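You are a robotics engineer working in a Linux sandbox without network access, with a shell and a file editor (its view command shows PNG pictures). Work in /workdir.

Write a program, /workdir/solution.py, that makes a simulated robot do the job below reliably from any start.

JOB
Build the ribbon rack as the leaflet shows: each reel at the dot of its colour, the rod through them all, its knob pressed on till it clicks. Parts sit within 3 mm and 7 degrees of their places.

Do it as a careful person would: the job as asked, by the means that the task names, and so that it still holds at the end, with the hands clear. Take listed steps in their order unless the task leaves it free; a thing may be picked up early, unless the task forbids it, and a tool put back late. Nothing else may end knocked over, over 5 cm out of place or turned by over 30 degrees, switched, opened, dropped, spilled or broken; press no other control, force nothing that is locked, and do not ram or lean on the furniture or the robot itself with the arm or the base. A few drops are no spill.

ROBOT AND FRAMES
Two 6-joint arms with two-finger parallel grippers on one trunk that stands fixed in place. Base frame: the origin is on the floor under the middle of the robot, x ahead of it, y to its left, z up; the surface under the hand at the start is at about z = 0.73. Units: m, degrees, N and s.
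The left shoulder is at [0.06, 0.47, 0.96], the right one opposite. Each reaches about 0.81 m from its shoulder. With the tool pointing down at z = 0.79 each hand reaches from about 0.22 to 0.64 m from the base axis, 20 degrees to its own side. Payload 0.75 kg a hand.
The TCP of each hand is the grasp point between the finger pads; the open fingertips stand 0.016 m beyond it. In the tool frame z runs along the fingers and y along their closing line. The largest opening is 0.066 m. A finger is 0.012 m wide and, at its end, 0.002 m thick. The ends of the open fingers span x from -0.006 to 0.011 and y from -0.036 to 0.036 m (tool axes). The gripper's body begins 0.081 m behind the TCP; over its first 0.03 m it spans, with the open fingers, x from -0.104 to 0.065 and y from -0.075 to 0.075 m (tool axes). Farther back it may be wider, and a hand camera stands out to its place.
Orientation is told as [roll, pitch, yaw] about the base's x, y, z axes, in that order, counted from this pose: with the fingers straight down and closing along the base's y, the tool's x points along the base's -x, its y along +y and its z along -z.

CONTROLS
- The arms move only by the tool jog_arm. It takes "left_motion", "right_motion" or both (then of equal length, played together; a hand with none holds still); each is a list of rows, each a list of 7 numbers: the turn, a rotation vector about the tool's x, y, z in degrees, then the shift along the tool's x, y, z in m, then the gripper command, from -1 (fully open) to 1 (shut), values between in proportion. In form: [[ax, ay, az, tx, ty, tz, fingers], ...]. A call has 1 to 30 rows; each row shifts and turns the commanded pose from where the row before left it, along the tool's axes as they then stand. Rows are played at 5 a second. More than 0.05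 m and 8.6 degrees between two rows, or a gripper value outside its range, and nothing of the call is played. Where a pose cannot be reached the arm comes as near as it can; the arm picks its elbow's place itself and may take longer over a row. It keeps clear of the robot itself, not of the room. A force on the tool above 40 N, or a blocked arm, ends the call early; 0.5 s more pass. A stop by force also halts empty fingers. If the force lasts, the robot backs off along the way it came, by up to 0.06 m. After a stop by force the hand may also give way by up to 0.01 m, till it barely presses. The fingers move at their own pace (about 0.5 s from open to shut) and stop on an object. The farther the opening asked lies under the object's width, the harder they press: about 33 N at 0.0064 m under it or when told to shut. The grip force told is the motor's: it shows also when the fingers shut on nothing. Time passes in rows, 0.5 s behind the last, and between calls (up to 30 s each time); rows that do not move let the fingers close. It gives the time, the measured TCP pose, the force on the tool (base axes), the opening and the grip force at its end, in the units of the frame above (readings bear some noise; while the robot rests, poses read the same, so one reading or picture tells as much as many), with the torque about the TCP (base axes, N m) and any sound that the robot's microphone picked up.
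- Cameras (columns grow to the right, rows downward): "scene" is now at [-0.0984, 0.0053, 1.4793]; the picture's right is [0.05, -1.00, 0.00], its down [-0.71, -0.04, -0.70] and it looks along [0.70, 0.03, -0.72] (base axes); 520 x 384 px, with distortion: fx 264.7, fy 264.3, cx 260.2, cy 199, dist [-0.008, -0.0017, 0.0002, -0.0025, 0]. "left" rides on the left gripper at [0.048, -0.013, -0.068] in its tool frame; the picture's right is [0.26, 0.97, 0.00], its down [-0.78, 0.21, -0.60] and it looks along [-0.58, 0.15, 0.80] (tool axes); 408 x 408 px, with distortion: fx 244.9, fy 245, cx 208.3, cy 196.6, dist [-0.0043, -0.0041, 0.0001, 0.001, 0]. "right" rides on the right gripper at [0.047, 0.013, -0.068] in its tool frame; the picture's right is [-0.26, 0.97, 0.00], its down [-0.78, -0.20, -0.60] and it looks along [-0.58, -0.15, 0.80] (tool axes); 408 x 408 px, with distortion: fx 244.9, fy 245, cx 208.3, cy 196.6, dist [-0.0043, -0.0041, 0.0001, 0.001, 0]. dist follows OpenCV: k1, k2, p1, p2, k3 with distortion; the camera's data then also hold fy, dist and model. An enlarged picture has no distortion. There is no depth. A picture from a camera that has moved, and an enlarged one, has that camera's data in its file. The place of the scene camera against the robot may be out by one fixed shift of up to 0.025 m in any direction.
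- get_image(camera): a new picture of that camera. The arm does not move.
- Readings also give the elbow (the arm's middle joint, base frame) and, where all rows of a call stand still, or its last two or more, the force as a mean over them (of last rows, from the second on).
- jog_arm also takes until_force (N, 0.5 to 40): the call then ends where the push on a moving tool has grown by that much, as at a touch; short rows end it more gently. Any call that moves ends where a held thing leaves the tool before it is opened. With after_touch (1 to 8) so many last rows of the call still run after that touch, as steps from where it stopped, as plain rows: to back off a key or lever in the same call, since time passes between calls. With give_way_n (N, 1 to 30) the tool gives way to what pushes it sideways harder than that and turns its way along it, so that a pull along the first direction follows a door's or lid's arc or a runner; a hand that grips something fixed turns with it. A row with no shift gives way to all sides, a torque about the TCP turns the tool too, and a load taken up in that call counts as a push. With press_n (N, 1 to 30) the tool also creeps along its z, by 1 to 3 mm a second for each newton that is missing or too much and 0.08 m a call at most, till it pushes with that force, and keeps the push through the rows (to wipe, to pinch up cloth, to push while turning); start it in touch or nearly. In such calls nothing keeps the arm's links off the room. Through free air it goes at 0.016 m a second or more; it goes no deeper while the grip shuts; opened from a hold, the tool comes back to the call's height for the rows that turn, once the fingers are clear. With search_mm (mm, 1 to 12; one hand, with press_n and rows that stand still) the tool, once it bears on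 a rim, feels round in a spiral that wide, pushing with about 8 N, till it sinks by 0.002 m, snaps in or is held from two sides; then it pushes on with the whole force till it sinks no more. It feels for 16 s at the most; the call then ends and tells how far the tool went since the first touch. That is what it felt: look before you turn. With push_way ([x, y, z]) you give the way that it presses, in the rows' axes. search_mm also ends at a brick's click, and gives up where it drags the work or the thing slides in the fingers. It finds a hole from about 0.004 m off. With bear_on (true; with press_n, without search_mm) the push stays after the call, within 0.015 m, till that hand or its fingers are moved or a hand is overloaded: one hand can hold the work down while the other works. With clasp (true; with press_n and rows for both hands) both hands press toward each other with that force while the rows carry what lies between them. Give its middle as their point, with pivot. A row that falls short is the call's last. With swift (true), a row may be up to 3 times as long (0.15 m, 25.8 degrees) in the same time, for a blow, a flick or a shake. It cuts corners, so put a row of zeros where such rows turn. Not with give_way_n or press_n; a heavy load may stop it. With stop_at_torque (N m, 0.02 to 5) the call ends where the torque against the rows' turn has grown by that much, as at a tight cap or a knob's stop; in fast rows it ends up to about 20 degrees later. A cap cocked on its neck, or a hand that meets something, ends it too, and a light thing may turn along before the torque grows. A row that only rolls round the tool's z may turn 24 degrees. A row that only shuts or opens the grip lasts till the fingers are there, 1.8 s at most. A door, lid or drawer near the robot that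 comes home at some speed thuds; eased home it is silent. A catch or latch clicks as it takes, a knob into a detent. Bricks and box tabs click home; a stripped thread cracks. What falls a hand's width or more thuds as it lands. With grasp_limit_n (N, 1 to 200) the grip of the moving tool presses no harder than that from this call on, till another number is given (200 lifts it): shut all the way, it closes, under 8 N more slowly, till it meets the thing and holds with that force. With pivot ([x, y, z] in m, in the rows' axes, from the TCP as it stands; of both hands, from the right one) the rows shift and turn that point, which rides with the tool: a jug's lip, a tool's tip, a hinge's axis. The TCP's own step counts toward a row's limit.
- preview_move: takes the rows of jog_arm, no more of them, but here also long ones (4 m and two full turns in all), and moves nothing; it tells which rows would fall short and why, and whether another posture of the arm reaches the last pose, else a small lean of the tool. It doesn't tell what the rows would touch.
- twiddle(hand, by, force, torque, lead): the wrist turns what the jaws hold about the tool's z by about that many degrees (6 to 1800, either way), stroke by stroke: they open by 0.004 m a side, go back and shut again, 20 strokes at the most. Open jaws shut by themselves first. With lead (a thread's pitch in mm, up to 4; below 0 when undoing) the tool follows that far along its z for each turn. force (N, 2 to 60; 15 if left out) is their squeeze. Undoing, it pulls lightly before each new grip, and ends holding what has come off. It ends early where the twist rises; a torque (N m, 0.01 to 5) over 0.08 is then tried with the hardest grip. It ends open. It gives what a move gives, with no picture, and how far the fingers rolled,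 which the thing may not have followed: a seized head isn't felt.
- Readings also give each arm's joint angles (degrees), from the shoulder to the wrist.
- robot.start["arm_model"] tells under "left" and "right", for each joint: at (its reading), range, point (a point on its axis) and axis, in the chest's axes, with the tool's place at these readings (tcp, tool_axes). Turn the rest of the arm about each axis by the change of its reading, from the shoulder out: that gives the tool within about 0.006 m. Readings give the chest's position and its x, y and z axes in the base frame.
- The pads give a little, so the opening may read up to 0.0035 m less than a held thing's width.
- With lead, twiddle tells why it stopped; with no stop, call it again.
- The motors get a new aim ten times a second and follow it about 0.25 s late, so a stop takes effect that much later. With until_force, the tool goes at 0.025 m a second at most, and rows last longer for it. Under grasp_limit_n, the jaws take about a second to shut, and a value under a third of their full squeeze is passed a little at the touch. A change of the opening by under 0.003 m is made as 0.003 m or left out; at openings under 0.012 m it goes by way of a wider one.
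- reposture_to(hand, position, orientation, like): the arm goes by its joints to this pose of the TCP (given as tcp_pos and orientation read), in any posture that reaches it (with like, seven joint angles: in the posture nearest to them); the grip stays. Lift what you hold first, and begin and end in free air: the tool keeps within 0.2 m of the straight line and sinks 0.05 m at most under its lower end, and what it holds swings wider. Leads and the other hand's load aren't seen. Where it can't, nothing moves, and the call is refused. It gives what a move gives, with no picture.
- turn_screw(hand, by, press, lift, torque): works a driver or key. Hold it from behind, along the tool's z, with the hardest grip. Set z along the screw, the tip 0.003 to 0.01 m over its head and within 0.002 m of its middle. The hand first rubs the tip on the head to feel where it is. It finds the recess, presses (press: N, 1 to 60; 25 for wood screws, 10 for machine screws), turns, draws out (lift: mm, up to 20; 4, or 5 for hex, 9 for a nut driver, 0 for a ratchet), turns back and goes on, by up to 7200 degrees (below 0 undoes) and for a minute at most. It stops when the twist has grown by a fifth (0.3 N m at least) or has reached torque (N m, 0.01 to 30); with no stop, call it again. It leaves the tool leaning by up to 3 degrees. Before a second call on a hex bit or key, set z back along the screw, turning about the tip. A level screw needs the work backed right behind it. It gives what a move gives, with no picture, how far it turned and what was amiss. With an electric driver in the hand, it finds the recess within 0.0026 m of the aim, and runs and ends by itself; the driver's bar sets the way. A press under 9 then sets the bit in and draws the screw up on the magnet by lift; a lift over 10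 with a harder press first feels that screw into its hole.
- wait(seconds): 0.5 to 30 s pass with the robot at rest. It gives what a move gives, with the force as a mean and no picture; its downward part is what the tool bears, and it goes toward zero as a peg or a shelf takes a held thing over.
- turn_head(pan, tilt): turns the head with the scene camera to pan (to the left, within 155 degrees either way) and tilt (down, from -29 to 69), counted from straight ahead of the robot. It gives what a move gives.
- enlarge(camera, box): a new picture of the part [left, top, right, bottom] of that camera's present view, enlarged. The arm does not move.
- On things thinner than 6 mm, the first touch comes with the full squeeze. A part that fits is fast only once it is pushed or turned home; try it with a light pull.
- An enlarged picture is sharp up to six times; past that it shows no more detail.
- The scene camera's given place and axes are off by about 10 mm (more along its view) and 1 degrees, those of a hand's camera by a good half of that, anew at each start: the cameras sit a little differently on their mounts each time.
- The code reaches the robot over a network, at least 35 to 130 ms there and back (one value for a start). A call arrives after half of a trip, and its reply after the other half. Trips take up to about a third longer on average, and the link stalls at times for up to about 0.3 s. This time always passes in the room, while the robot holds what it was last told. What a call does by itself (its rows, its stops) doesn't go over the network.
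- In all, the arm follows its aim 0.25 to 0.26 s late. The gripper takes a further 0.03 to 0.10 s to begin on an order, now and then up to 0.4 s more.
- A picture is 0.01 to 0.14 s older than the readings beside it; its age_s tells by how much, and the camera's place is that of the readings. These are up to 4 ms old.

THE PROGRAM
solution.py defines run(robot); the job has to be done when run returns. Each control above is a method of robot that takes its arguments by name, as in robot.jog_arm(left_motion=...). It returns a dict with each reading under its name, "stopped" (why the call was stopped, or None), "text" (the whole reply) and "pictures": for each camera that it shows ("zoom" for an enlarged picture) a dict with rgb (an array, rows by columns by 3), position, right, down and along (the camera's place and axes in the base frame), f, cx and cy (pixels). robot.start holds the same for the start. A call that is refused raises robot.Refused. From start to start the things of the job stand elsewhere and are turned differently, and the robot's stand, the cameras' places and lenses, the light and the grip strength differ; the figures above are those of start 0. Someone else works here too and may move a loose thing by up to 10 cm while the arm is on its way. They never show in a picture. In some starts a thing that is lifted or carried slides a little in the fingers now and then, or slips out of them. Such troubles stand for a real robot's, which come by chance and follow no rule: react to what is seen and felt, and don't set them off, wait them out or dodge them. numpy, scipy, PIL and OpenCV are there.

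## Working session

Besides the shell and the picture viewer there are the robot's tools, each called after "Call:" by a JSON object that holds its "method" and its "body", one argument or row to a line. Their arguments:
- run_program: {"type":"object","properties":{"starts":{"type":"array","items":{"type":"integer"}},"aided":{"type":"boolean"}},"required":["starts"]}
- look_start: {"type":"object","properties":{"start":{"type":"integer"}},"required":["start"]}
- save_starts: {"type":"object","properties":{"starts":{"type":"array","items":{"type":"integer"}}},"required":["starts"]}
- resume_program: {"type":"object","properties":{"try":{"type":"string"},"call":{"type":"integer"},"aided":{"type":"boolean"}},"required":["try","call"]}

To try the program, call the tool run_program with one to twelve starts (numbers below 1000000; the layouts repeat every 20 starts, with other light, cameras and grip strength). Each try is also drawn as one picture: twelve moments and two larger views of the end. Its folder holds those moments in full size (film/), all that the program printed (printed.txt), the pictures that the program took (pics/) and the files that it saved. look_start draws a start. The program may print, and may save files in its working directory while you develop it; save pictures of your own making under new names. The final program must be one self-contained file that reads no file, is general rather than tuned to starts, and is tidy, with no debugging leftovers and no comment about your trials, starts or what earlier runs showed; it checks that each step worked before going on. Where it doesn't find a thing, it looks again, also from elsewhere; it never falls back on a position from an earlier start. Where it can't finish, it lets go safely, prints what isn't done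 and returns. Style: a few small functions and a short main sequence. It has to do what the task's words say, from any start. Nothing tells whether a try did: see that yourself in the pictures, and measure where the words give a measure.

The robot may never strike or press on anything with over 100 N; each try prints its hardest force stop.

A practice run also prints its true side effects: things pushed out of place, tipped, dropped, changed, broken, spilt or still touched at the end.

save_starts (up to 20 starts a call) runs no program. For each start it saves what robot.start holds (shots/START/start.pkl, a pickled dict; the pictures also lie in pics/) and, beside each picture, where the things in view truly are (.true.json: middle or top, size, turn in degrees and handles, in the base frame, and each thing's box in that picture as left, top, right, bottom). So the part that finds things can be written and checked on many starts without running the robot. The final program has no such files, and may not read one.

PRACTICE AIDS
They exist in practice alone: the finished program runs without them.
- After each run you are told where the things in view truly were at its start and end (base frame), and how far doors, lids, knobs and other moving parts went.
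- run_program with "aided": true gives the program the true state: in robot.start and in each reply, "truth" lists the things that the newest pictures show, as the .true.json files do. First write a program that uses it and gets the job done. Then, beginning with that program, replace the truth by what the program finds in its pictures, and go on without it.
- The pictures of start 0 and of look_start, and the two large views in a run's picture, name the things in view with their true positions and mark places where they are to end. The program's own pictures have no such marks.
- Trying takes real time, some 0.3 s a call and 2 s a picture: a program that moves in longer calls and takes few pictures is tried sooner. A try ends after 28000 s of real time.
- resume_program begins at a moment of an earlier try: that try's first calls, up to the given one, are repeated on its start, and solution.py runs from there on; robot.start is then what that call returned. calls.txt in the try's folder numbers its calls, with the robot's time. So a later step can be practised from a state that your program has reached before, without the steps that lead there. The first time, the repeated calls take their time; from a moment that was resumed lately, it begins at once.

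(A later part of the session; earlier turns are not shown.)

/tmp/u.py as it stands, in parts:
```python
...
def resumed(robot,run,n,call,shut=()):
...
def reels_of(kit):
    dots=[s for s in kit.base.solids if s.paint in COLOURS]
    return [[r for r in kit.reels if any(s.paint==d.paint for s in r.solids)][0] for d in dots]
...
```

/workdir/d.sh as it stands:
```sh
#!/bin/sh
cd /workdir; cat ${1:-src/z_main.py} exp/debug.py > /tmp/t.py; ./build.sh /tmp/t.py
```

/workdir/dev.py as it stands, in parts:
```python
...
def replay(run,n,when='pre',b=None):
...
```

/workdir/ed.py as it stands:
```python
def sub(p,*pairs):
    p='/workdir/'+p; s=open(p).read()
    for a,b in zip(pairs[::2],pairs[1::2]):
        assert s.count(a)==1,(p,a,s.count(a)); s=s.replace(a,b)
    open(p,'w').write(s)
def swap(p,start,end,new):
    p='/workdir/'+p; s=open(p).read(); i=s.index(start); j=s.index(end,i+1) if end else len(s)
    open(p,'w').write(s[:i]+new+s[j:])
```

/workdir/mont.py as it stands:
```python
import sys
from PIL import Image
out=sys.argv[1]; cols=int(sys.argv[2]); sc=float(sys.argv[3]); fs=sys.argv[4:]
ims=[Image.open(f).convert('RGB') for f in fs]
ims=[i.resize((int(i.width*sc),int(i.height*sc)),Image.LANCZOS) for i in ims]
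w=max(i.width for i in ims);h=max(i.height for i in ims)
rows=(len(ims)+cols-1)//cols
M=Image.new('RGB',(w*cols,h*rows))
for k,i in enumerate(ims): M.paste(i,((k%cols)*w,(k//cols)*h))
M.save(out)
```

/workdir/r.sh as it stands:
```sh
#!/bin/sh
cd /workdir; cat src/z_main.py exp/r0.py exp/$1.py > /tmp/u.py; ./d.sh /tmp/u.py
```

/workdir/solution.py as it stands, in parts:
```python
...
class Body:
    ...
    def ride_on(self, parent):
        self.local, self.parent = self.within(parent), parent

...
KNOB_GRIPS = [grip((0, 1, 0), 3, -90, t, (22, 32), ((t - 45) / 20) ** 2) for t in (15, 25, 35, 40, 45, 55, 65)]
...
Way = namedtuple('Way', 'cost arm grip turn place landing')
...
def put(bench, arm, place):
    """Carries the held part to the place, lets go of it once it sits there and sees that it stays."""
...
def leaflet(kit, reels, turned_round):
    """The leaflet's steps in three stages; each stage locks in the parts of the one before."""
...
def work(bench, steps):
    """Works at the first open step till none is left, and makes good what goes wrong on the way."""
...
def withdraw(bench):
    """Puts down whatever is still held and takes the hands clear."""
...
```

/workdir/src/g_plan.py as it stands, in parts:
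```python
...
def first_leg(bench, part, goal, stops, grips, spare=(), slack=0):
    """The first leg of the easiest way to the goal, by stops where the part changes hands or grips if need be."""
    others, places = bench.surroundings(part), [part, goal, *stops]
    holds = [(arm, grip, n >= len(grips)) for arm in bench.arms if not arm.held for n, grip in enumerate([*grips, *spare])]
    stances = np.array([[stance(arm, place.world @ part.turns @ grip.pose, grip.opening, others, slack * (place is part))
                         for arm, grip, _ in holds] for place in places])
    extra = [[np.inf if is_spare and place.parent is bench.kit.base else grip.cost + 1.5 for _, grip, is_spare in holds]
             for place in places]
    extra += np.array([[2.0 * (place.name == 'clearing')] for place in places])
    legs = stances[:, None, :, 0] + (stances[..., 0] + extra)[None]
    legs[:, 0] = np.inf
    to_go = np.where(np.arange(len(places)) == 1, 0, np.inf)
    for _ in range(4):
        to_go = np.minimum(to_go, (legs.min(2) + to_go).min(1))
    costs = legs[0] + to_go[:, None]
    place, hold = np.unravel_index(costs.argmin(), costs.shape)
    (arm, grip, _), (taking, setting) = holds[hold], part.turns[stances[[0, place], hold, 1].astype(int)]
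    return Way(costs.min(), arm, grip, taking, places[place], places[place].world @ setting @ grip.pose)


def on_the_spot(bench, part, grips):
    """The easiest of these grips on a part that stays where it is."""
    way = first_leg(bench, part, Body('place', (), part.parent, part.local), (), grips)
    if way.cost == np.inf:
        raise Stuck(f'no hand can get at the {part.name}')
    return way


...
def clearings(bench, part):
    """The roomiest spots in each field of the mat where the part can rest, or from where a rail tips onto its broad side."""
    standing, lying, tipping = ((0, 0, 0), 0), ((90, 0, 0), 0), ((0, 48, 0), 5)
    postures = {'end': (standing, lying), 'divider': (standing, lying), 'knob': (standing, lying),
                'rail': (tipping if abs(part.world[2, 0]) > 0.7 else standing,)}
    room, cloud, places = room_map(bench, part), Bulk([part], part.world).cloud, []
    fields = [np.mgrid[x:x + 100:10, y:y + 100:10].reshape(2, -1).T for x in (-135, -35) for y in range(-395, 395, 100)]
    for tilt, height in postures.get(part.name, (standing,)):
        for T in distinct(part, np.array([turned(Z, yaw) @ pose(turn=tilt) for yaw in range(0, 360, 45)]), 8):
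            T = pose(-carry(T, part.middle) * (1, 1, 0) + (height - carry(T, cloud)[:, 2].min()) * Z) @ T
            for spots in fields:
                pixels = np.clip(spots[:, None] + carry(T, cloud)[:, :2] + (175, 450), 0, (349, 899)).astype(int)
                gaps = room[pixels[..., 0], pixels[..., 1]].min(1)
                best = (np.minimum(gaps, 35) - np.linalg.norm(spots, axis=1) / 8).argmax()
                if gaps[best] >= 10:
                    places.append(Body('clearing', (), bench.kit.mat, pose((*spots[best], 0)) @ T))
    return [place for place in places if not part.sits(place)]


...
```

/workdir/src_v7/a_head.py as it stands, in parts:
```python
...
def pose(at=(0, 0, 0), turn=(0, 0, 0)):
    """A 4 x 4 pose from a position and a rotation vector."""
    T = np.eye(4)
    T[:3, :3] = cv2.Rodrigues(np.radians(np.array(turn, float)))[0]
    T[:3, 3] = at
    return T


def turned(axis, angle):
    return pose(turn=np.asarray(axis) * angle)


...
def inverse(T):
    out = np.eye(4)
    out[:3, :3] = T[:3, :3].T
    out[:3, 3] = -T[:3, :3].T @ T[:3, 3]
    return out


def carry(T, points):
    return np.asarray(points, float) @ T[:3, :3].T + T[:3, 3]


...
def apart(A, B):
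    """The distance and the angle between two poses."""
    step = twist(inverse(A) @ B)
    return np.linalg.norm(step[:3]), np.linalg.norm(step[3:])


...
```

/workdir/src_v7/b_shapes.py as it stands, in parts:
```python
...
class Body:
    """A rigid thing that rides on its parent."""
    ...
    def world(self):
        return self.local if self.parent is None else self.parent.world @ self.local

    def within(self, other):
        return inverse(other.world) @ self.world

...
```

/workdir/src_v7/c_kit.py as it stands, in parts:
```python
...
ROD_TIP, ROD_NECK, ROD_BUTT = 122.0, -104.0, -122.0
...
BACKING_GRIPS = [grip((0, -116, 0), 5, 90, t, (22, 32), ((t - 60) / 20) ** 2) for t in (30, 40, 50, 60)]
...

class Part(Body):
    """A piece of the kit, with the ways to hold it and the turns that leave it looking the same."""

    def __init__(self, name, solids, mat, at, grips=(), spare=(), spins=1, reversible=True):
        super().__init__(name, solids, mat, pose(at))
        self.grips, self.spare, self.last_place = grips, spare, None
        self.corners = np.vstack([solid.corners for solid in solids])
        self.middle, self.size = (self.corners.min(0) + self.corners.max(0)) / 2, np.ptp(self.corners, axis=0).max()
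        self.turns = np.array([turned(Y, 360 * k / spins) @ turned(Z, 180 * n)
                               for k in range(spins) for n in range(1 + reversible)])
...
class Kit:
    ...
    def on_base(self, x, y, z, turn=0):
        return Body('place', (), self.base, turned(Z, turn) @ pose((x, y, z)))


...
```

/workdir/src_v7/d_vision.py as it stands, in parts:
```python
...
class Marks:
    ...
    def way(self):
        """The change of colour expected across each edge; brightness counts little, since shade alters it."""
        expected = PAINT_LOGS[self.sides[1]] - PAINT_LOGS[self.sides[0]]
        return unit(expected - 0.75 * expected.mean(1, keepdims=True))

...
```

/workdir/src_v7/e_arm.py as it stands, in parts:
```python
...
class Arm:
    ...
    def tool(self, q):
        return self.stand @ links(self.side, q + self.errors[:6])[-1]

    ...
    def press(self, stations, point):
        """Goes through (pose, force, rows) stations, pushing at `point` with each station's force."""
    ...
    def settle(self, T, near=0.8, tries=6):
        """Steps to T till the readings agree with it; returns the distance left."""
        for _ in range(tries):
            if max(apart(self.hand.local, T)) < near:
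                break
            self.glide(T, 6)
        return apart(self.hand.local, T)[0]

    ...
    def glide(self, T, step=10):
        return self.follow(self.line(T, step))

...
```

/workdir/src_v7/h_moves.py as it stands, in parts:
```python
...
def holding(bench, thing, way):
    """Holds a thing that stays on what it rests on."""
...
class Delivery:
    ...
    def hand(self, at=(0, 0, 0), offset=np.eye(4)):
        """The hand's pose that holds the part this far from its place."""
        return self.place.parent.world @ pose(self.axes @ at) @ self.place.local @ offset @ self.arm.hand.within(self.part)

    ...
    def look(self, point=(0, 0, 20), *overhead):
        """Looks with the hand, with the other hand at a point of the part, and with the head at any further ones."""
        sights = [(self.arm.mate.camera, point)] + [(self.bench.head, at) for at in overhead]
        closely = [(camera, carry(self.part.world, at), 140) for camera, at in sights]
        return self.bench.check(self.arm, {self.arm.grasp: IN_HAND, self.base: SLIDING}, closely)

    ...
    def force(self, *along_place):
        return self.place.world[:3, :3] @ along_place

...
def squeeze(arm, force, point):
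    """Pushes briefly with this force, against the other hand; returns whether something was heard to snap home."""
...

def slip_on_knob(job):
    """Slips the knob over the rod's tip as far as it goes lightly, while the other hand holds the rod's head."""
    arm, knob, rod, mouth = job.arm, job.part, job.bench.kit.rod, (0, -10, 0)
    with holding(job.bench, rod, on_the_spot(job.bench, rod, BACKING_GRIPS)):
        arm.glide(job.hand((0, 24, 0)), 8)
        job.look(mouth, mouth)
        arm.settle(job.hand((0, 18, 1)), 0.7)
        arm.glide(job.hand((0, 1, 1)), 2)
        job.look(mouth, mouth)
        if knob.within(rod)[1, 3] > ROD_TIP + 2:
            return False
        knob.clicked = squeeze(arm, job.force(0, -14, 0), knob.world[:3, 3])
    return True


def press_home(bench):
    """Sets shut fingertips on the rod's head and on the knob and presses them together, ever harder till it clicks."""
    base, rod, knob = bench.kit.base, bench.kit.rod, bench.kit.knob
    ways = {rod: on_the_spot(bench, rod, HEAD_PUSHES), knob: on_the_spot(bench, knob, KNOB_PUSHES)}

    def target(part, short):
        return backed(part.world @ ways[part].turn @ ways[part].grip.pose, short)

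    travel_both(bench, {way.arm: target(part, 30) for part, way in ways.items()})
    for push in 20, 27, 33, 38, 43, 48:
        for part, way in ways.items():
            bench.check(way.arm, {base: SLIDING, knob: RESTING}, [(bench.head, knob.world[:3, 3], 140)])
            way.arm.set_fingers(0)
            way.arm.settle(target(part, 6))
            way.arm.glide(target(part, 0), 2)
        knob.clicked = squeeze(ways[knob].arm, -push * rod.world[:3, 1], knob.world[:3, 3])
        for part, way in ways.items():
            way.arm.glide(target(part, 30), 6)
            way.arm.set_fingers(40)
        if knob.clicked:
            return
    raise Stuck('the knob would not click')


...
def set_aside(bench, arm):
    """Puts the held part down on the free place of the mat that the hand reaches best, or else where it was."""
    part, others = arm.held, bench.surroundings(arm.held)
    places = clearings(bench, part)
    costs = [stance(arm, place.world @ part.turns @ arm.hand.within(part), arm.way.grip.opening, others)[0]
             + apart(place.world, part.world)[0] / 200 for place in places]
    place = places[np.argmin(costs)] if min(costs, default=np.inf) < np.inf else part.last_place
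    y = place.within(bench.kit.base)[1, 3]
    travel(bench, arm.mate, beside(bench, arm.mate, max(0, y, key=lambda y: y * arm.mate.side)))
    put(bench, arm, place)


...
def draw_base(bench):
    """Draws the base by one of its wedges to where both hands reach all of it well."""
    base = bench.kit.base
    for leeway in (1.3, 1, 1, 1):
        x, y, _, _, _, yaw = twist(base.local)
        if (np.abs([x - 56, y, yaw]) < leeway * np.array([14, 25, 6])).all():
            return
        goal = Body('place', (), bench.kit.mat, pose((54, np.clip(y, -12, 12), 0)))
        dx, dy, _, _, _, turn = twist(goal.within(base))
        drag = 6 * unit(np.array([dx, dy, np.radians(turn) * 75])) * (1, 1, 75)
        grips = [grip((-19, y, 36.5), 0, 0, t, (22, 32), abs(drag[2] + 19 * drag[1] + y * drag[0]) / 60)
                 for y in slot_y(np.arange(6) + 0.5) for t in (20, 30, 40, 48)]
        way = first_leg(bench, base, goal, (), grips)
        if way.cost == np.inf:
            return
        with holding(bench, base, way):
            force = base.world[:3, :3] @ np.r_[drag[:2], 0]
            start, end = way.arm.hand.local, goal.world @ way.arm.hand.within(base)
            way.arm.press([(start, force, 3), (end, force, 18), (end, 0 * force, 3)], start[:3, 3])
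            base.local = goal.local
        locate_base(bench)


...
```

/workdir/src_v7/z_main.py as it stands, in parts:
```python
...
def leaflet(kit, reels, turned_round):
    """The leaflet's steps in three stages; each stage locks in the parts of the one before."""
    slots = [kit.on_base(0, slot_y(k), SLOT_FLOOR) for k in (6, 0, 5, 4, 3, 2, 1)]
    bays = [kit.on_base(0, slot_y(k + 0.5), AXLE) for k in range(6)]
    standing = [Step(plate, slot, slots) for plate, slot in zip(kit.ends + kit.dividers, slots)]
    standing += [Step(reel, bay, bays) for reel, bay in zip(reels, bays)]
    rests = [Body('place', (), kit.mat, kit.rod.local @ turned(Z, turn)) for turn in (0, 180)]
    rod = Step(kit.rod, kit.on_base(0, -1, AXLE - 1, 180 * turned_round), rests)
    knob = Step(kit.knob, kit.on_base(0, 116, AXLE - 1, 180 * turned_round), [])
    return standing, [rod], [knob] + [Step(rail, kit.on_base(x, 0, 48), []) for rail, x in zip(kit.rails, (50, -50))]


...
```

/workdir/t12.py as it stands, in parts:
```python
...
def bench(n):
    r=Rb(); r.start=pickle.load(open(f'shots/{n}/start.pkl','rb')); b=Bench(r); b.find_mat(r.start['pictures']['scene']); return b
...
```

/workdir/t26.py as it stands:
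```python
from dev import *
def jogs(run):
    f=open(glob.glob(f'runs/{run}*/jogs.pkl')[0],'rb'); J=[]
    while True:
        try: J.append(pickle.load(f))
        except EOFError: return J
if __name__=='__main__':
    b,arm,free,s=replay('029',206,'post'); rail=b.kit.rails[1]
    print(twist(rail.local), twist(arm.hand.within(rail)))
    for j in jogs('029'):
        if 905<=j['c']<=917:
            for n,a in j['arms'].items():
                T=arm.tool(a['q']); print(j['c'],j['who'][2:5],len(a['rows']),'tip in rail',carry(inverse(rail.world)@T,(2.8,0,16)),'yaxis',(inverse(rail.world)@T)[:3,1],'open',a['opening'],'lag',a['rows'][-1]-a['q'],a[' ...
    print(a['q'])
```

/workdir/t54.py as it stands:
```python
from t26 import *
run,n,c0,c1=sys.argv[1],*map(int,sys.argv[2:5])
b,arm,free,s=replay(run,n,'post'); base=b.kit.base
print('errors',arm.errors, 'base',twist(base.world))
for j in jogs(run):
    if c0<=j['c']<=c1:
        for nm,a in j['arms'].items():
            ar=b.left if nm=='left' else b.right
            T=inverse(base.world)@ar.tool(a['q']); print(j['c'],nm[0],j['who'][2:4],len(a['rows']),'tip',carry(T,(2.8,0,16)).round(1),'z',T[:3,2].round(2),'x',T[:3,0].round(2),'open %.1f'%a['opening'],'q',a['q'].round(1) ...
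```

```bash
cd /workdir && python3 - <<'E'
from ed import *
sub('src/g_plan.py',"""    standing, lying, tipping = ((0, 0, 0), 0), ((90, 0, 0), 0), ((0, 48, 0), 5)
    postures = {'end': (standing, lying), 'divider': (standing, lying), 'knob': (standing, lying),
""","""    standing, lying, tipping, rolling = ((0, 0, 0), 0, 2), ((90, 0, 0), 0, 2), ((0, 48, 0), 5, 2), ((0, 0, 0), 0, 8)
    postures = {'end': (standing, lying), 'divider': (standing, lying), 'knob': (lying, rolling),
""","for tilt, height in postures","for tilt, height, cost in postures",
"""                    places.append(Body('clearing', (), bench.kit.mat, pose((*spots[best], 0)) @ T))
""","""                    places.append(Place(bench.kit.mat, pose((*spots[best], 0)) @ T, cost))
""",
"""    extra += np.array([[2.0 * (place.name == 'clearing')] for place in places])
""","""    extra += np.array([[0 if place is part else place.cost] for place in places])
""","Body('place', (), part.parent, part.local)","Place(part.parent, part.local)")
sub('src/c_kit.py',"""class Part(Body):
""","""class Place(Body):
    \"\"\"Where a part may be set, on the mat or on the base, and what that adds to the cost of its way.\"\"\"

    def __init__(self, parent, local, cost=0):
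        super().__init__('place', (), parent, local)
        self.cost = cost


class Part(Body):
""","Body('place', (), self.base, turned(Z, turn) @ pose((x, y, z)))","Place(self.base, turned(Z, turn) @ pose((x, y, z)))")
sub('src/h_moves.py',"Body('place', (), part.parent, part.local)","Place(part.parent, part.local)",
"Body('place', (), bench.kit.mat, pose((54, np.clip(y, -12, 12), 0)))","Place(bench.kit.mat, pose((54, np.clip(y, -12, 12), 0)))",
"+ apart(place.world, part.world)[0] / 200 for","+ place.cost + apart(place.world, part.world)[0] / 200 for")
sub('src/z_main.py',"Body('place', (), kit.mat, kit.rod.local @ turned(Z, turn))","Place(kit.mat, kit.rod.local @ turned(Z, turn))")
swap('src/h_moves.py','def slip_on_knob','def press_home','''def slip_on_knob(job):
    """Slips the knob over the rod's tip as far as it goes lightly, while the other hand holds the rod home by its head."""
    arm, backer, knob, rod, mouth = job.arm, job.arm.mate, job.part, job.bench.kit.rod, (0, -10, 0)
    with holding(job.bench, rod, on_the_spot(job.bench, rod, BACKING_GRIPS)):
        backer.press([(backer.hand.local, job.force(0, 4.5, 0), 5)], backer.hand.local[:3, 3])
        backer.glide(backer.hand.local)
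        held = rod.within(backer.hand)
        arm.glide(job.hand((0, 24, 0)), 8)
        job.look(mouth, mouth)
        arm.settle(job.hand((0, 18, 0.5)), 0.7)
        arm.glide(job.hand((0, 1, 0.5)), 2)
        job.look(mouth, mouth)
        if (inverse(held) @ knob.within(backer.hand))[1, 3] > ROD_TIP + 4:
            return False
        knob.clicked = squeeze(arm, job.force(0, -14, 0), knob.world[:3, 3])
    return True


''')
E
grep -n "'place'\|clearing'" src/*.py exp/debug.py exp/r0.py; cat exp/r0.py r.sh; cat exp/r9.py
```

```text
src/c_kit.py:121:        super().__init__('place', (), parent, local)

def resumed(robot,run,n,call,shut=()):
    import glob
    def load(name):
        f=open(glob.glob(f'/workdir/runs/{run}*/{name}.pkl')[0],'rb'); out=[]
        while True:
            try: out.append(pickle.load(f))
            except EOFError: return out
    b=Bench(robot); E=every(b); s=[s for s in load('states') if s['n']==n][0]
    for x,T,p,ps in zip(E,s['post'],s['parent'],s['paints']):
        if not any(x in a.bodies+a.limbs for a in b.arms): x.local=T.copy(); x.parent=E[p] if p>=0 else None
        for so,q in zip(x.solids,ps): so.paint=q
    for a,e,h in zip(b.arms,s['errors'],s['held']):
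        a.errors=e.copy(); a.doubt=np.diag([.1,.1,.1,.2,.2,.3,1,1,.5,.1])**2; a.held=E[h] if h>=0 else None; a.reckon()
        js=[j['arms'][a.name] for j in load('jogs') if j['c']<=call and a.name in j['arms']]
        if js and np.abs(js[-1]['rows'][-1]-a.q).max()<3: a.aim=js[-1]['rows'][-1].copy()
        a.width=0 if a.held or a.name in shut else a.opening
    return b
def reels_of(kit):
    dots=[s for s in kit.base.solids if s.paint in COLOURS]
    return [[r for r in kit.reels if any(s.paint==d.paint for s in r.solids)][0] for d in dots]
#!/bin/sh
cd /workdir; cat src/z_main.py exp/r0.py exp/$1.py > /tmp/u.py; ./d.sh /tmp/u.py
def setup(robot):
    global b,arm,kit,knob,goal,F,pt,rests
    b=resumed(robot,'040_start40',177,751,shut=('right',)); arm=b.left; kit=b.kit; knob=kit.knob
    goal=kit.on_base(0,116,59); F=lambda f: goal.world[:3,:3]@(0,-f,0); pt=knob.world[:3,3]
    rests={a:a.aim for a in b.arms}
def show(tag,r):
    P=[carry(inverse(kit.base.world)@a.hand.local,(2.8,0,16)) for a in b.arms]
    print(tag,'t%.2f'%r['t'],'L',P[0],r['left_wrist_force'],'R',P[1],r['right_wrist_force'],r.get('heard'),str(r['stopped'])[:70],[l[:150] for l in r['text'].split('\n') if not l.startswith(('t:','left_','right_','chest','head','stop','left joints','right joints')) and l.strip()])
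    return r
def aims(f,shares): return {a:rests[a]+np.outer(shares,a.bend(F(f)*(1 if a is arm else -1),pt)) for a in b.arms}
def relax(): return jog({a:np.linspace(a.aim,rests[a],6)[1:] for a in rests})
L=[(30,(.8,1,1,1)),(40,(.8,1,1,1)),(44,(.7,1,1,1)),(48,(.7,1,1,1)),(54,(.6,1,1,1))]
def squeeze(a,f,p):
    global rests
    if not L: return True
    f,sh=L.pop(0); rests={a:a.aim for a in b.arms}
    r=show(f,jog(aims(f,sh),swift=True)); print(r['stopped']); relax(); return 'force' in str(r['stopped'])
def run(robot):
    setup(robot); knob.ride_on(kit.base); arm.held=None
    for a in b.right,b.left: a.set_fingers(32); a.glide(backed(a.hand.local,32),6)
    try: press_home(b)
    except Stuck as e: print(e)
```

```bash
cd /workdir && cat > exp/r10.py <<'E'
def run(robot):
    late=robot.start.get('left_opening',0)>0.04
    b=resumed(robot,'046_start58',*((185,835) if late else (169,765))); kit=b.kit
    stages=leaflet(kit,reels_of(kit),False)
    if late: kit.knob.ride_on(kit.mat); kit.knob.local=pose((55.8,141.6,11.1),(13.2,-0.3,179.3))
    else:
        goal=stages[2][0].goal
        b.left.way=Way(0,b.left,KNOB_GRIPS[3],np.eye(4),goal,b.left.hand.local)
        put(b,b.left,goal)
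    work(b,stages[2][:1])
    withdraw(b)
E
./r.sh r10; python3 -c "import ast;ast.parse(open('solution.py').read())"
```

```text
(no output)
```

Call:
{"method": "resume_program", "body": {
  "try": "046_start58",
  "call": 765
}}

```text
start 58: the program crashed; ended at 1059 s after 73 calls; force stops 0; side effects: none; picture: runs/047_start58/film.png
truly, at the start (base frame, m): ribbon rack base middle [0.482, -0.003, 0.759], turned -90.0 degrees; rack end middle [0.357, -0.253, 0.766], turned -90.0 degrees; rack end middle [0.357, -0.343, 0.766], turned -90.0 degrees; rack divider middle [0.522, -0.203, 0.766], turned -90.0 degrees; rack divider middle [0.522, -0.251, 0.766], turned -90.0 degrees; rack divider middle [0.522, -0.299, 0.766], turned -90.0 degrees; rack divider middle [0.522, -0.347, 0.766], turned -90.0 degrees; rack divider middle [0.522, -0.395, 0.766], turned -90.0 degrees; ribbon reel middle [0.387, 0.302, 0.767], turned 0.0 degrees; ribbon reel middle [0.511, 0.227, 0.767], turned 0.0 degrees; ribbon reel middle [0.387, 0.377, 0.767], turned 0.0 degrees; ribbon reel middle [0.512, 0.377, 0.767], turned 0.0 degrees; ribbon reel middle [0.386, 0.227, 0.767], turned 0.0 degrees; ribbon reel middle [0.512, 0.302, 0.767], turned 0.0 degrees; reel rod middle [0.376, -0.004, 0.755], turned 180.0 degrees; guide rail middle [0.329, -0.003, 0.75], turned -90.0 degrees
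truly, at the end (base frame, m): ribbon rack base middle [0.482, -0.003, 0.759], turned -90.0 degrees; rack end middle [0.482, 0.098, 0.786], turned 90.0 degrees; rack end middle [0.482, -0.104, 0.786], turned 90.0 degrees; rack divider middle [0.482, 0.065, 0.786], turned -90.0 degrees; rack divider middle [0.482, 0.031, 0.786], turned -90.0 degrees; rack divider middle [0.482, -0.003, 0.786], turned -90.0 degrees; rack divider middle [0.482, -0.038, 0.786], turned -90.0 degrees; ribbon reel middle [0.483, 0.081, 0.799], turned -180.0 degrees; ribbon reel middle [0.483, 0.047, 0.799], turned 0.0 degrees; ribbon reel middle [0.482, 0.014, 0.799], turned 0.0 degrees; ribbon reel middle [0.481, -0.021, 0.799], turned 0.0 degrees; ribbon reel middle [0.481, -0.056, 0.799], turned 0.0 degrees; ribbon reel middle [0.483, -0.087, 0.799], turned 0.0 degrees; reel rod middle [0.483, -0.018, 0.798], turned 180.0 degrees; guide rail middle [0.329, -0.003, 0.75], turned -90.0 degrees; guide rail middle [0.285, -0.003, 0.75], turned -90.0 degrees
Traceback (most recent call last):
  File "solution.py", line 1959, in run
    try: _run(Counting(robot))
         ~~~~^^^^^^^^^^^^^^^^^
  File "solution.py", line 1866, in run
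    put(b,b.left,goal)
    ~~~^^^^^^^^^^^^^^^
  File "solution.py", line 1927, in g
    try: r=f(*a,**k)
           ~^^^^^^^^
  File "solution.py", line 1582, in put
    bench.check(arm, {job.part: RESTING, job.base: SLIDING}, [(arm.mate.camera, job.part.world[:3, 3], 140)])
    ~~~~~~~~~~~^^^^^^^^^^^^^^^^^^^^^^^^^^^^^^^^^^^^^^^^^^^^^^^^^^^^^^^^^^^^^^^^^^^^^^^^^^^^^^^^^^^^^^^^^^^^^^
  File "solution.py", line 1077, in check
    raise Missing(thing)
<run_path>.Missing: knob
```

```bash
cd /workdir && cut -c1-200 runs/047_start58/log.txt | head -40; python3 t54.py 047_start58 2 0 80 2>&1 | cut -c1-240 | sed 's/ z \[.*open/ open/' | head -70
```

```text
  s001 c10 attempt l 0.88 | hand 0.4/0.3 | grasp 0.1/0.2 (0.67 64) | base 0.0/0.0 (0.98 333) miss [-1.4 39.5 20.5 -0.0  0.1 -0.0]
  s002 c12 grasp r 0.74 | hand 0.8/0.1 | rod 0.3/0.4 (0.00 0) | base 0.3/0.0 (0.99 80)
  s003 c14 grasp r 0.78 | hand 0.4/0.1 | rod 0.3/0.1 (0.00 0) | base 0.3/0.0 (1.00 98)
grasp c20 1036s rod open 20.4 grip err [-0.1 -0.4  0.4 -0.2 -0.3  0.1]
  s004 c26 slip_on_knob l 0.83 | hand 0.4/0.1 | grasp 0.1/0.2 (0.82 65) | base 0.2/0.0 (0.97 374) miss [-0.3 22.1  0.8 -0.1 -0.0 -0.2]
  s005 c36 slip_on_knob l 0.87 | hand 0.5/0.2 | grasp 0.1/0.1 (0.87 60) | base 0.1/0.0 (0.98 384) miss [ 6.0 10.2 -0.1  0.3 -0.2  0.8]
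  s006 c43 attempt l 0.88 | hand 0.3/0.2 | grasp 0.2/0.2 (0.66 64) | base 0.1/0.0 (0.98 343) miss [-0.4 39.3 19.7 -0.2 -0.2 -0.3]
  s007 c45 grasp r 0.76 | hand 0.5/0.0 | rod 0.4/0.4 (0.00 0) | base 0.3/0.0 (0.95 77)
  s008 c47 grasp r 0.80 | hand 0.3/0.0 | rod 0.2/0.2 (0.00 0) | base 0.5/0.1 (1.00 94)
grasp c52 1137s rod open 18.9 grip err [-1.5  0.5  0.7  0.0  0.2 -0.2]
  s009 c58 slip_on_knob l 0.85 | hand 0.5/0.1 | grasp 0.3/0.2 (0.84 64) | base 0.3/0.0 (0.98 368) miss [-2.0 24.1  3.1 -0.1 -0.1 -0.1]
  s010 c65 slip_on_knob l 0.85 | hand 0.5/0.3 | grasp 0.2/0.2 (0.89 61) | base 0.1/0.0 (0.96 415) miss [ 1.6  0.3 -0.2 -0.0 -0.0 -0.2]
   both c66 [-1.8, 14.9, 3.1] [0.6, -13.3, -1.0] None None
   both c67 [-0.8, 0.0, 0.7] [-3.3, -2.7, 0.6] None None
  s011 c73 put l 0.76 | hand 0.4/0.3 | knob 0.5/0.0 (0.00 46) | base 0.3/0.1 (0.99 143)
!! put c73 1234s Missing knob
Traceback (most recent call last):
  File "solution.py", line 1959, in run
    try: _run(Counting(robot))
         ~~~~^^^^^^^^^^^^^^^^^
  File "solution.py", line 1866, in run
    put(b,b.left,goal)
    ~~~^^^^^^^^^^^^^^^
  File "solution.py", line 1927, in g
    try: r=f(*a,**k)
           ~^^^^^^^^
  File "solution.py", line 1582, in put
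    bench.check(arm, {job.part: RESTING, job.base: SLIDING}, [(arm.mate.camera, job.part.world[:3, 3], 140)])
    ~~~~~~~~~~~^^^^^^^^^^^^^^^^^^^^^^^^^^^^^^^^^^^^^^^^^^^^^^^^^^^^^^^^^^^^^^^^^^^^^^^^^^^^^^^^^^^^^^^^^^^^^^
  File "solution.py", line 1077, in check
    raise Missing(thing)
<run_path>.Missing: knob

errors [ 0.96  0.39 -0.12 -1.47  0.8  -3.26 24.05  8.18  1.18 -0.7 ] base [498.01   2.98 739.    -0.    -0.    -0.04]
5 l ['glide', 'lift'] 6 tip [ -1.6 154.8  93.7] open 20.8 q [ 24.8  34.5  90.8  47.4  50.6 -98.9] lag [-0.3 -0.6 -0.3  0.  -0.1 -0. ] [-0.3, -0.9, -1.7]
6 l ['glide', 'lift'] 4 tip [ -1.8 155.6 121.8] open 20.8 q [ 24.7  31.4  90.1  45.1  52.9 -95.3] lag [-0.2 -0.6 -0.7 -0.2  0.4  0.5] [-0.7, -0.4, -1.4]
7 l ['travel', 'attempt'] 4 tip [ -1.9 155.7  78.2] open 20.8 q [  24.8   36.1   91.3   48.6   49.2 -100.4] lag [-0.4  0.9  0.2  0.3 -0.1 -0.3] [0.1, -0.4, 0.7]
11 r ['travel', 'travel_both'] 3 tip [  -0.7 -144.9  104.4] open 52.4 q [  17.5   36.5   98.4   80.5   56.6 -124. ] lag [ 0.4 -0.4 -0.1 -0.1  0.1  0.4] [3.2, 0.4, -1.9]
13 r ['glide', 'grasp'] 5 tip [   0.3 -137.9   72.1] open 42.3 q [  18.3   41.5   96.7   83.    55.8 -127.9] lag [ 0.5  0.9 -0.8 -0.2 -0.4  0.3] [-2.1, -0.5, 0.8]
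15 r ['glide', 'settle'] 2 tip [   2.7 -135.8   69.9] open 42.3 q [  18.6   41.9   96.1   83.    55.2 -127.7] lag [ 0.3  0.8 -0.2  0.2  0.2 -0. ] [-1.9, -0.4, 0.7]
16 r ['glide', 'settle'] 2 tip [   1.7 -134.5   68.9] open 42.3 q [  18.7   42.1   95.9   82.8   55.3 -127.5] lag [ 0.1  0.6  0.8  0.4  0.4 -0.5] [0.1, -1.0, 0.8]
17 r ['glide', 'grasp'] 4 tip [   0.  -124.    61.9] open 42.3 q [  20.1   43.3   95.1   84.    54.4 -127.8] lag [ 0.3  0.8 -0.6  0.3  0.1 -0.2] [-1.9, -0.2, 1.2]
18 r ['glide', 'grasp'] 4 tip [  -0.1 -114.2   55.6] open 42.3 q [  21.2   44.6   94.1   85.1   53.5 -127.9] lag [ 0.3  0.9 -0.8  0.1  0.1 -0. ] [-1.8, -1.4, 1.7]
19 r ['glide', 'settle'] 2 tip [   1.  -112.6   56.4] open 42.3 q [  21.2   45.    93.5   85.3   54.  -127.8] lag [ 0.3  0.5 -0.2 -0.  -0.2  0.2] [-2.0, -0.7, 1.2]
20 r ['grasp', 'g'] 2 tip [   1.  -112.4   56.4] open 20.4 q [  21.2   45.    93.4   85.1   54.1 -127.6] lag [ 0.3  0.6 -0.2  0.2 -0.1 -0. ] [-3.3, -0.6, 0.0]
21 r ['slip_on_knob', 'attempt'] 5 tip [  -0.9 -105.6   57.8] open 20.3 q [  22.    45.1   93.2   86.    54.  -127.9] lag [ 0.8  0.4 -0.1 -0.5  0.2  0.3] [1.5, -0.4, 0.2]
22 r ['glide', 'slip_on_knob'] 2 tip [  -1.1 -105.7   57.6] open 20.3 q [  22.    45.1   93.2   85.9   53.9 -127.7] lag [ 0.3  0.4 -0.1  0.   0.1 -0.1] [-1.7, -1.0, 0.2]
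23 l ['glide', 'slip_on_knob'] 5 tip [ -0.7 138.6  58.2] open 20.8 q [  26.6   39.7   89.1   49.8   47.2 -100.8] lag [ 0.1  0.8 -0.4  0.2  0.  -0.3] [-2.2, 0.6, 1.7]
27 l ['glide', 'settle'] 2 tip [ -1.  135.   56.5] open 20.8 q [  27.    40.1   88.6   49.8   47.  -100.7] lag [ 0.4  0.5 -0.5 -0.4 -0.2  0.9] [-2.3, 1.2, 0.8]
28 l ['glide', 'settle'] 2 tip [ -1.  133.7  56.9] open 20.8 q [  27.2   40.1   88.5   49.7   46.9 -100.4] lag [ 0.2 -0.5 -0.4 -0.2 -0.1  0.6] [-1.4, 0.4, -1.5]
29 l ['glide', 'settle'] 2 tip [ -0.7 134.1  57.3] open 20.8 q [ 27.2  40.   88.5  49.4  46.8 -99.8] lag [-0.4 -0.7 -0.3  0.1  0.2  0. ] [1.7, -0.5, -2.3]
30 l ['glide', 'settle'] 2 tip [ -0.2 133.9  58.4] open 20.8 q [ 27.2  39.9  88.4  49.4  46.8 -99.7] lag [-0.4 -0.7 -0.3  0.2  0.2 -0.4] [0.9, -0.6, -2.1]
31 l ['glide', 'settle'] 2 tip [  0.4 133.5  58.9] open 20.8 q [ 27.2  39.9  88.5  49.7  46.7 -99.8] lag [-0.3 -0.3 -0.  -0.1  0.3 -0.2] [1.6, -0.6, -1.5]
32 l ['glide', 'settle'] 2 tip [ -0.1 134.6  58.9] open 20.8 q [ 27.1  39.9  88.4  49.6  47.1 -99.9] lag [-0.2  0.2  0.1 -0.2 -0.1 -0.2] [0.4, -0.3, 0.3]
33 l ['glide', 'slip_on_knob'] 10 tip [  6.1 126.4  57.5] open 20.8 q [ 27.9  41.1  86.   48.4  46.7 -97.4] lag [ 1.4  0.7 -0.3  0.4 -0.3  0.2] [-4.2, 6.1, 1.6]
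37 r ['let_go', 'holding'] 2 tip [  -0.1 -105.4   57.5] open 32.3 q [  22.    45.3   93.    86.    54.1 -128.2] lag [ 0.3  0.3  0.1 -0.1  0.   0.6] [-0.9, -0.5, 0.3]
38 r ['glide', 'let_go'] 7 tip [  -0.1 -133.2   71.4] open 32.3 q [  18.7   42.1   96.1   83.6   56.2 -128.3] lag [-0.3 -0.9  0.4 -0.1  0.2 -0.1] [1.9, 0.9, -2.0]
39 l ['glide', 'back_off'] 9 tip [ -0.2 153.4  57.1] open 20.8 q [  25.    38.9   90.8   50.2   47.6 -102.6] lag [-0.6 -0.8  0.4 -0.3  0.5 -0.3] [2.3, -1.1, -1.3]
40 l ['travel', 'attempt'] 2 tip [ -0.6 155.4  77.3] open 20.8 q [  24.7   36.4   91.1   48.9   49.2 -101.3] lag [-0.3 -0.7  0.3 -0.4  0.2  0.8] [2.0, -1.2, -1.0]
44 r ['travel', 'travel_both'] 3 tip [   0.7 -141.2  102.5] open 52.4 q [  17.8   37.4   97.1   80.3   57.1 -124.3] lag [-0.5 -1.1  0.7 -0.4 -0.1  1. ] [1.9, 1.7, -2.2]
46 r ['glide', 'grasp'] 5 tip [   2.1 -138.1   71.1] open 42.3 q [  18.1   41.9   96.1   82.7   56.2 -127.7] lag [ 0.4  0.9 -0.3  0.6 -0.2 -0.6] [-1.5, -1.2, 1.3]
48 r ['glide', 'settle'] 2 tip [   2.1 -136.9   68.1] open 42.3 q [  18.2   42.6   95.8   83.2   56.3 -128.4] lag [ 0.4  0.7 -0.5  0.2 -0.  -0. ] [-2.0, -0.6, 1.4]
49 r ['glide', 'grasp'] 4 tip [   1.9 -125.6   60.8] open 42.3 q [  19.6   44.    94.7   84.4   55.2 -128.4] lag [ 0.5  0.8 -0.6  0.1 -0.1  0.3] [-2.0, -0.1, 1.5]
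50 r ['glide', 'settle'] 2 tip [   2.8 -123.6   60.6] open 42.3 q [  19.8   44.1   94.4   84.6   55.1 -128.5] lag [ 0.4  0.7 -0.4 -0.  -0.   0.4] [-2.3, -1.1, 0.8]
51 r ['glide', 'grasp'] 3 tip [   1.7 -113.1   56.3] open 42.3 q [  21.1   45.1   93.4   85.3   54.2 -128.3] lag [ 0.3  0.9 -0.6  0.1  0.1  0.3] [-2.2, -1.1, 0.4]
52 r ['grasp', 'g'] 2 tip [   1.1 -111.7   56.2] open 18.9 q [  21.3   45.1   93.3   85.2   54.1 -128.1] lag [ 0.1  0.8 -0.4  0.2  0.1 -0. ] [-2.7, -1.6, -0.1]
53 r ['slip_on_knob', 'attempt'] 5 tip [  -0.7 -106.8   56.2] open 18.7 q [  21.9   45.3   93.2   86.    54.1 -128.4] lag [ 0.8  0.5 -0.4 -0.3  0.3  0.3] [1.1, -0.5, -0.1]
54 r ['glide', 'slip_on_knob'] 2 tip [  -1.  -106.5   56.1] open 18.7 q [  21.9   45.3   93.3   86.1   54.  -128.5] lag [ 0.2  0.5 -0.5 -0.2  0.1  0.2] [-1.3, -1.1, 0.3]
55 l ['glide', 'slip_on_knob'] 5 tip [ -2.3 140.2  60.1] open 20.8 q [  26.5   39.1   89.8   50.1   47.  -101.2] lag [ 0.2  1.3 -1.   0.1 -0.   0.1] [-1.9, 1.8, 0.6]
59 l ['glide', 'settle'] 3 tip [  0.4 133.9  59. ] open 20.8 q [  27.1   39.9   88.4   49.9   47.  -100.5] lag [ 0.4  0.8 -0.3 -0.3 -0.3  0.5] [-1.8, 2.3, 1.0]
60 l ['glide', 'settle'] 2 tip [  0.2 133.5  58.1] open 20.8 q [  27.1   40.1   88.3   49.8   47.  -100.2] lag [ 0.3  0.6  0.3 -0.2 -0.3  0.2] [-0.5, 0.4, 0.1]
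61 l ['glide', 'settle'] 2 tip [ -0.  133.7  57.8] open 20.8 q [  27.1   40.1   88.2   49.6   47.1 -100.1] lag [ 0.3  0.1  0.7  0.  -0.4  0.1] [-0.6, 0.0, -0.8]
62 l ['glide', 'slip_on_knob'] 10 tip [  1.1 116.   57.1] open 20.8 q [ 29.   41.6  85.3  48.7  46.9 -97.2] lag [ 0.3  0.3  0.4  0.3 -0.6 -0.2] [-1.2, 0.7, 1.6]
66 l ['attempt', '<genexpr>'] 5 tip [  1.2 113.6  57.4] open 20.8 q [ 29.2  41.7  85.3  48.9  46.5 -96.3] lag [ 4.3  0.4 -0.1  2.   0.3 -0.9] [-1.8, 14.9, 3.1]
66 r ['attempt', '<genexpr>'] 5 tip [  -2.1 -104.6   56.4] open 18.1 q [  22.1   45.3   93.    85.9   54.1 -128.5] lag [ 4.   0.3 -0.5  1.2  0.6  0.2] [0.6, -13.3, -1.0]
67 l ['attempt', '<genexpr>'] 5 tip [  1.3 114.8  57. ] open 20.8 q [ 29.1  41.7  85.2  48.8  46.7 -97. ] lag [ 0.1  0.5  0.2  0.  -0.1 -0.3] [-0.8, 0.0, 0.7]
67 r ['attempt', '<genexpr>'] 5 tip [  -1.7 -105.    56.2] open 18.1 q [  22.    45.5   92.9   85.8   54.3 -128.5] lag [ 0.1  0.3 -0.1  0.1 -0.1  0.2] [-3.3, -2.7, 0.6]
68 r ['let_go', 'holding'] 2 tip [  -0.3 -105.4   56.4] open 32.3 q [  21.9   45.6   92.5   85.4   54.4 -128. ] lag [ 0.2  0.2  0.3  0.5 -0.2 -0.3] [-2.5, -2.0, 0.7]
69 r ['glide', 'let_go'] 7 tip [   0.8 -131.2   72.1] open 32.3 q [  18.8   42.3   95.2   82.7   56.5 -127.9] lag [-0.5 -0.8  0.9  0.2  0.2 -0.2] [3.1, 0.3, -1.7]
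70 l ['let_go', 'put'] 2 tip [  1.7 115.2  56.1] open 31.9 q [ 29.1  41.7  85.2  48.6  46.5 -96.7] lag [ 0.1  0.4  0.2  0.2  0.1 -0.5] [-0.9, -1.2, -0.5]
71 l ['glide', 'let_go'] 7 tip [  1.2 136.7  80.9] open 31.9 q [ 26.9  37.1  88.5  47.3  48.4 -96.2] lag [-0.3 -0.4 -0.2 -0.4  0.6 -0.1] [2.5, -2.6, -1.2]
```

```bash
cd /workdir && python3 mont.py pics/f58c.png 1 0.8 runs/047_start58/s004_*.jpg runs/047_start58/s005_*.jpg runs/047_start58/s009_*.jpg runs/047_start58/s010_*.jpg; for d in runs/046_*; do grep "^grasp.*rod" $d/log.txt | cut -c1-90 | tail -n +2; done
```

```text
grasp c670 1117s rod open 20.5 grip err [ 0.1 -0.5  0.4 -0.2 -0.2 -0.5]
grasp c826 1490s rod open 20.5 grip err [ 0.0  1.2  1.7 -0.1 -0.3 -0.2]
grasp c801 1607s rod open 20.6 grip err [-0.1  1.1 -0.0 -0.1  0.1 -0.1]
grasp c708 1307s rod open 20.6 grip err [ 0.2  0.2  0.4  0.1  0.2 -0.4]
grasp c800 1525s rod open 20.3 grip err [ 0.4 -0.3  0.3  0.0  0.1  0.1]
grasp c727 1267s rod open 20.7 grip err [ 0.6 -0.2  1.3 -0.3  0.0  0.1]
grasp c728 1354s rod open 20.5 grip err [ 0.4 -0.4  0.0 -0.0  0.0  0.0]
grasp c751 1336s rod open 20.6 grip err [-0.8 -1.2  0.8  0.3 -0.1 -0.3]
grasp c756 1319s rod open 20.7 grip err [-0.0 -1.7  1.3  0.1 -0.1  0.1]
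grasp c780 1424s rod open 20.4 grip err [ 0.0 -0.4  1.5 -0.1 -0.1  0.1]
grasp c746 1313s rod open 20.3 grip err [ 0.7  0.6 -0.2 -0.0  0.1 -0.0]
grasp c776 1409s rod open 20.4 grip err [ 0.1 -0.2  0.5 -0.0  0.2  0.0]
grasp c699 1317s rod open 20.5 grip err [-0.9 -0.4  1.0  0.2  0.0  0.2]
grasp c767 1333s rod open 20.1 grip err [-0.7 -0.8  0.8  0.0 -0.0  0.0]
grasp c893 1685s rod open 20.5 grip err [-0.4  0.4  1.1 -0.2  0.0  0.1]
```

View /workdir/pics/f58c.png

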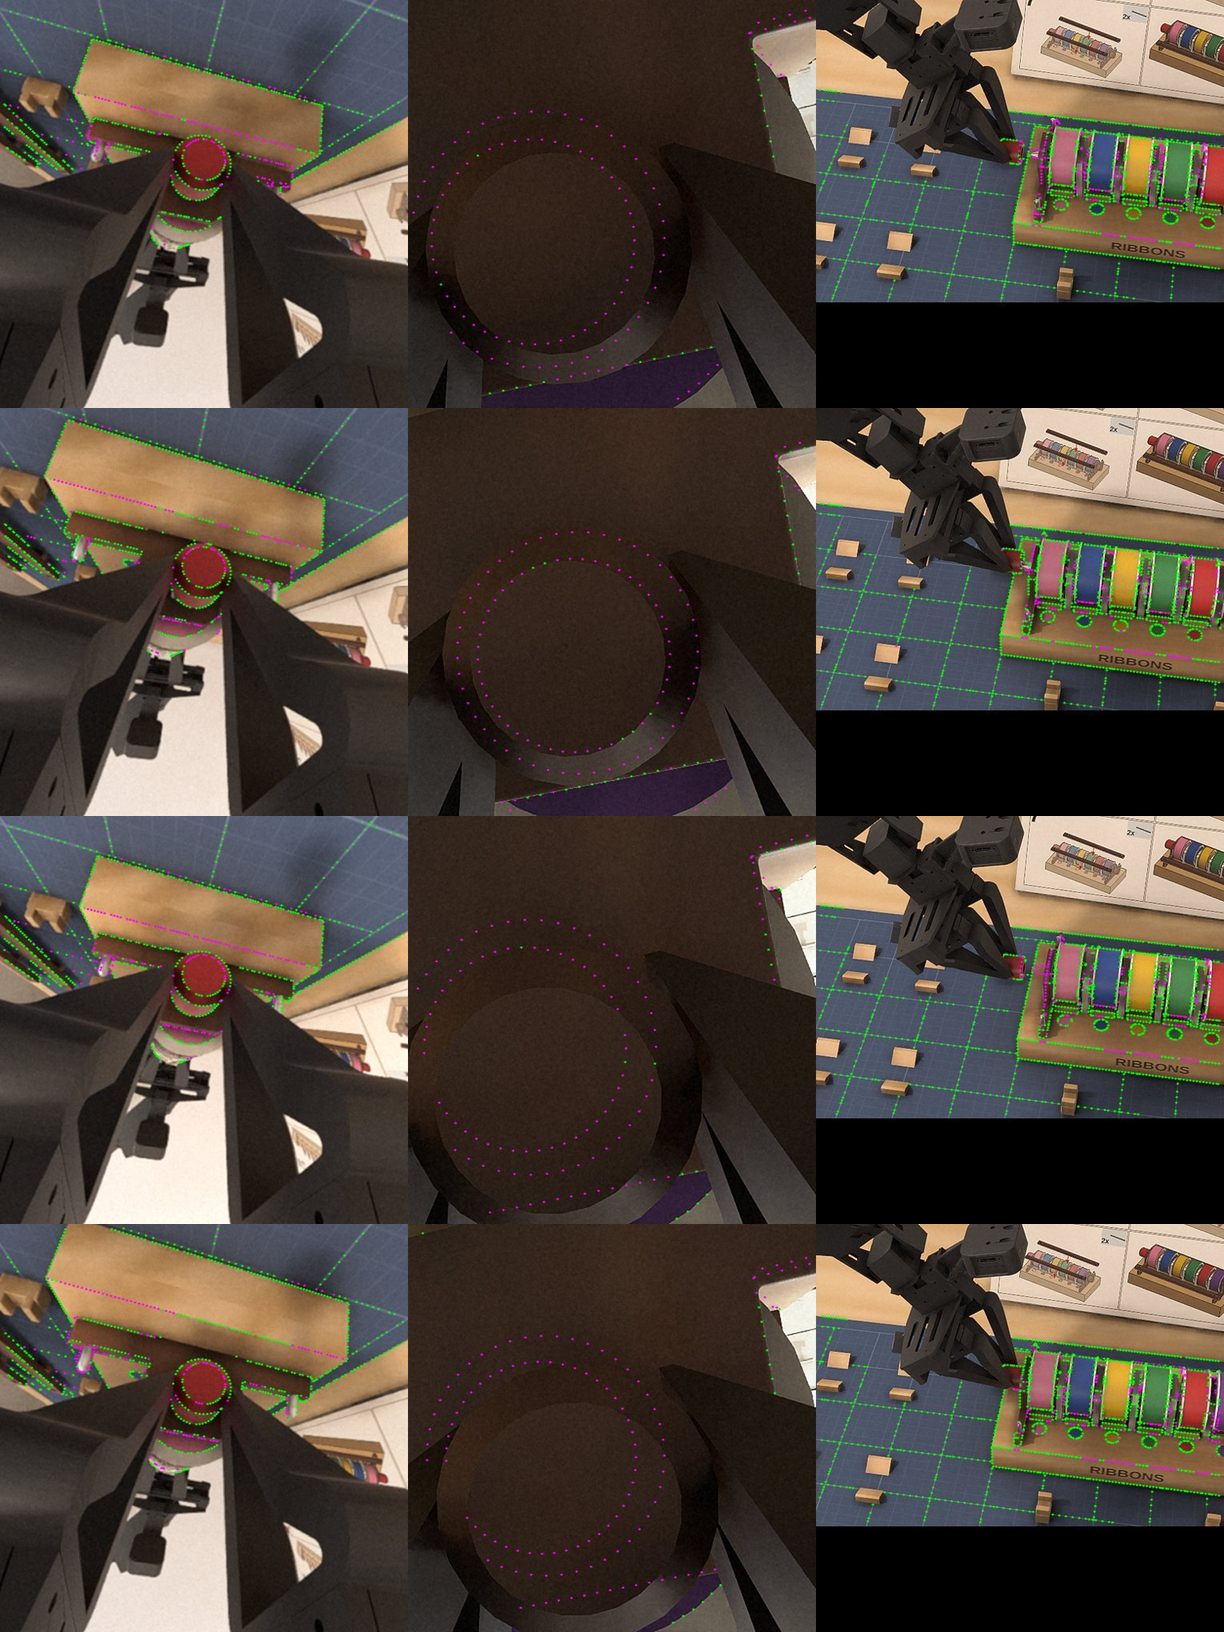

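```bash
cd /workdir && python3 - <<'E'
from t26 import *
for run,n,cs in (('047_start58',2,(33,37,38)),('046_start58',167,(755,759,760))):
    b,arm,free,s=replay(run,n,'post'); base=b.kit.base
    for j in jogs(run):
        if j['c'] in cs:
            for nm,a in j['arms'].items():
                q=a['q'] if nm=='left' else a['mate']
                print(run,j['c'],j['who'][2:4],'left tip',carry(inverse(base.world)@b.left.tool(q),(2.8,0,16)).round(1))
E
```

```text
047_start58 33 ['glide', 'slip_on_knob'] left tip [  6.1 126.4  57.5]
047_start58 37 ['let_go', 'holding'] left tip [  0.6 116.6  58.7]
047_start58 38 ['glide', 'let_go'] left tip [  0.9 116.4  58.8]
046_start58 755 ['glide', 'slip_on_knob'] left tip [  2.9 129.6  53.6]
046_start58 759 ['let_go', 'holding'] left tip [ -1.7 119.6  55.1]
046_start58 760 ['glide', 'let_go'] left tip [ -1.5 119.3  55.2]
```

```bash
cd /workdir && python3 - <<'E'
from ed import *
swap('src/h_moves.py','def slip_on_knob','def press_home','''def slip_on_knob(job):
    """Slips the knob over the rod's tip as far as it goes lightly, while the other hand holds the rod home by its head."""
    arm, backer, knob, rod, mouth = job.arm, job.arm.mate, job.part, job.bench.kit.rod, (0, -10, 0)

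    def along(body):
        return body.within(rod)[1, 3]

    with holding(job.bench, rod, on_the_spot(job.bench, rod, BACKING_GRIPS)):
        pinched = along(backer.hand)
        backer.press([(backer.hand.local, job.force(0, 4, 0), 5)], backer.hand.local[:3, 3])
        backer.glide(backer.hand.local)
        home = along(backer.hand)
        if home > pinched + 4.5:
            return False
        arm.glide(job.hand((0, 24, 0)), 8)
        job.look(mouth, mouth)
        arm.settle(job.hand((0, 18, 0)), 0.7, 8)
        arm.glide(job.hand((0, 1, 0)), 2)
        job.look(mouth, mouth)
        if along(knob) + home - along(backer.hand) > ROD_TIP + 4:
            arm.glide(job.hand((0, 24, 0)), 4)
            return False
        knob.clicked = squeeze(arm, job.force(0, -14, 0), knob.world[:3, 3])
    return True


''')
E
./r.sh r10
```

```text
(no output)
```

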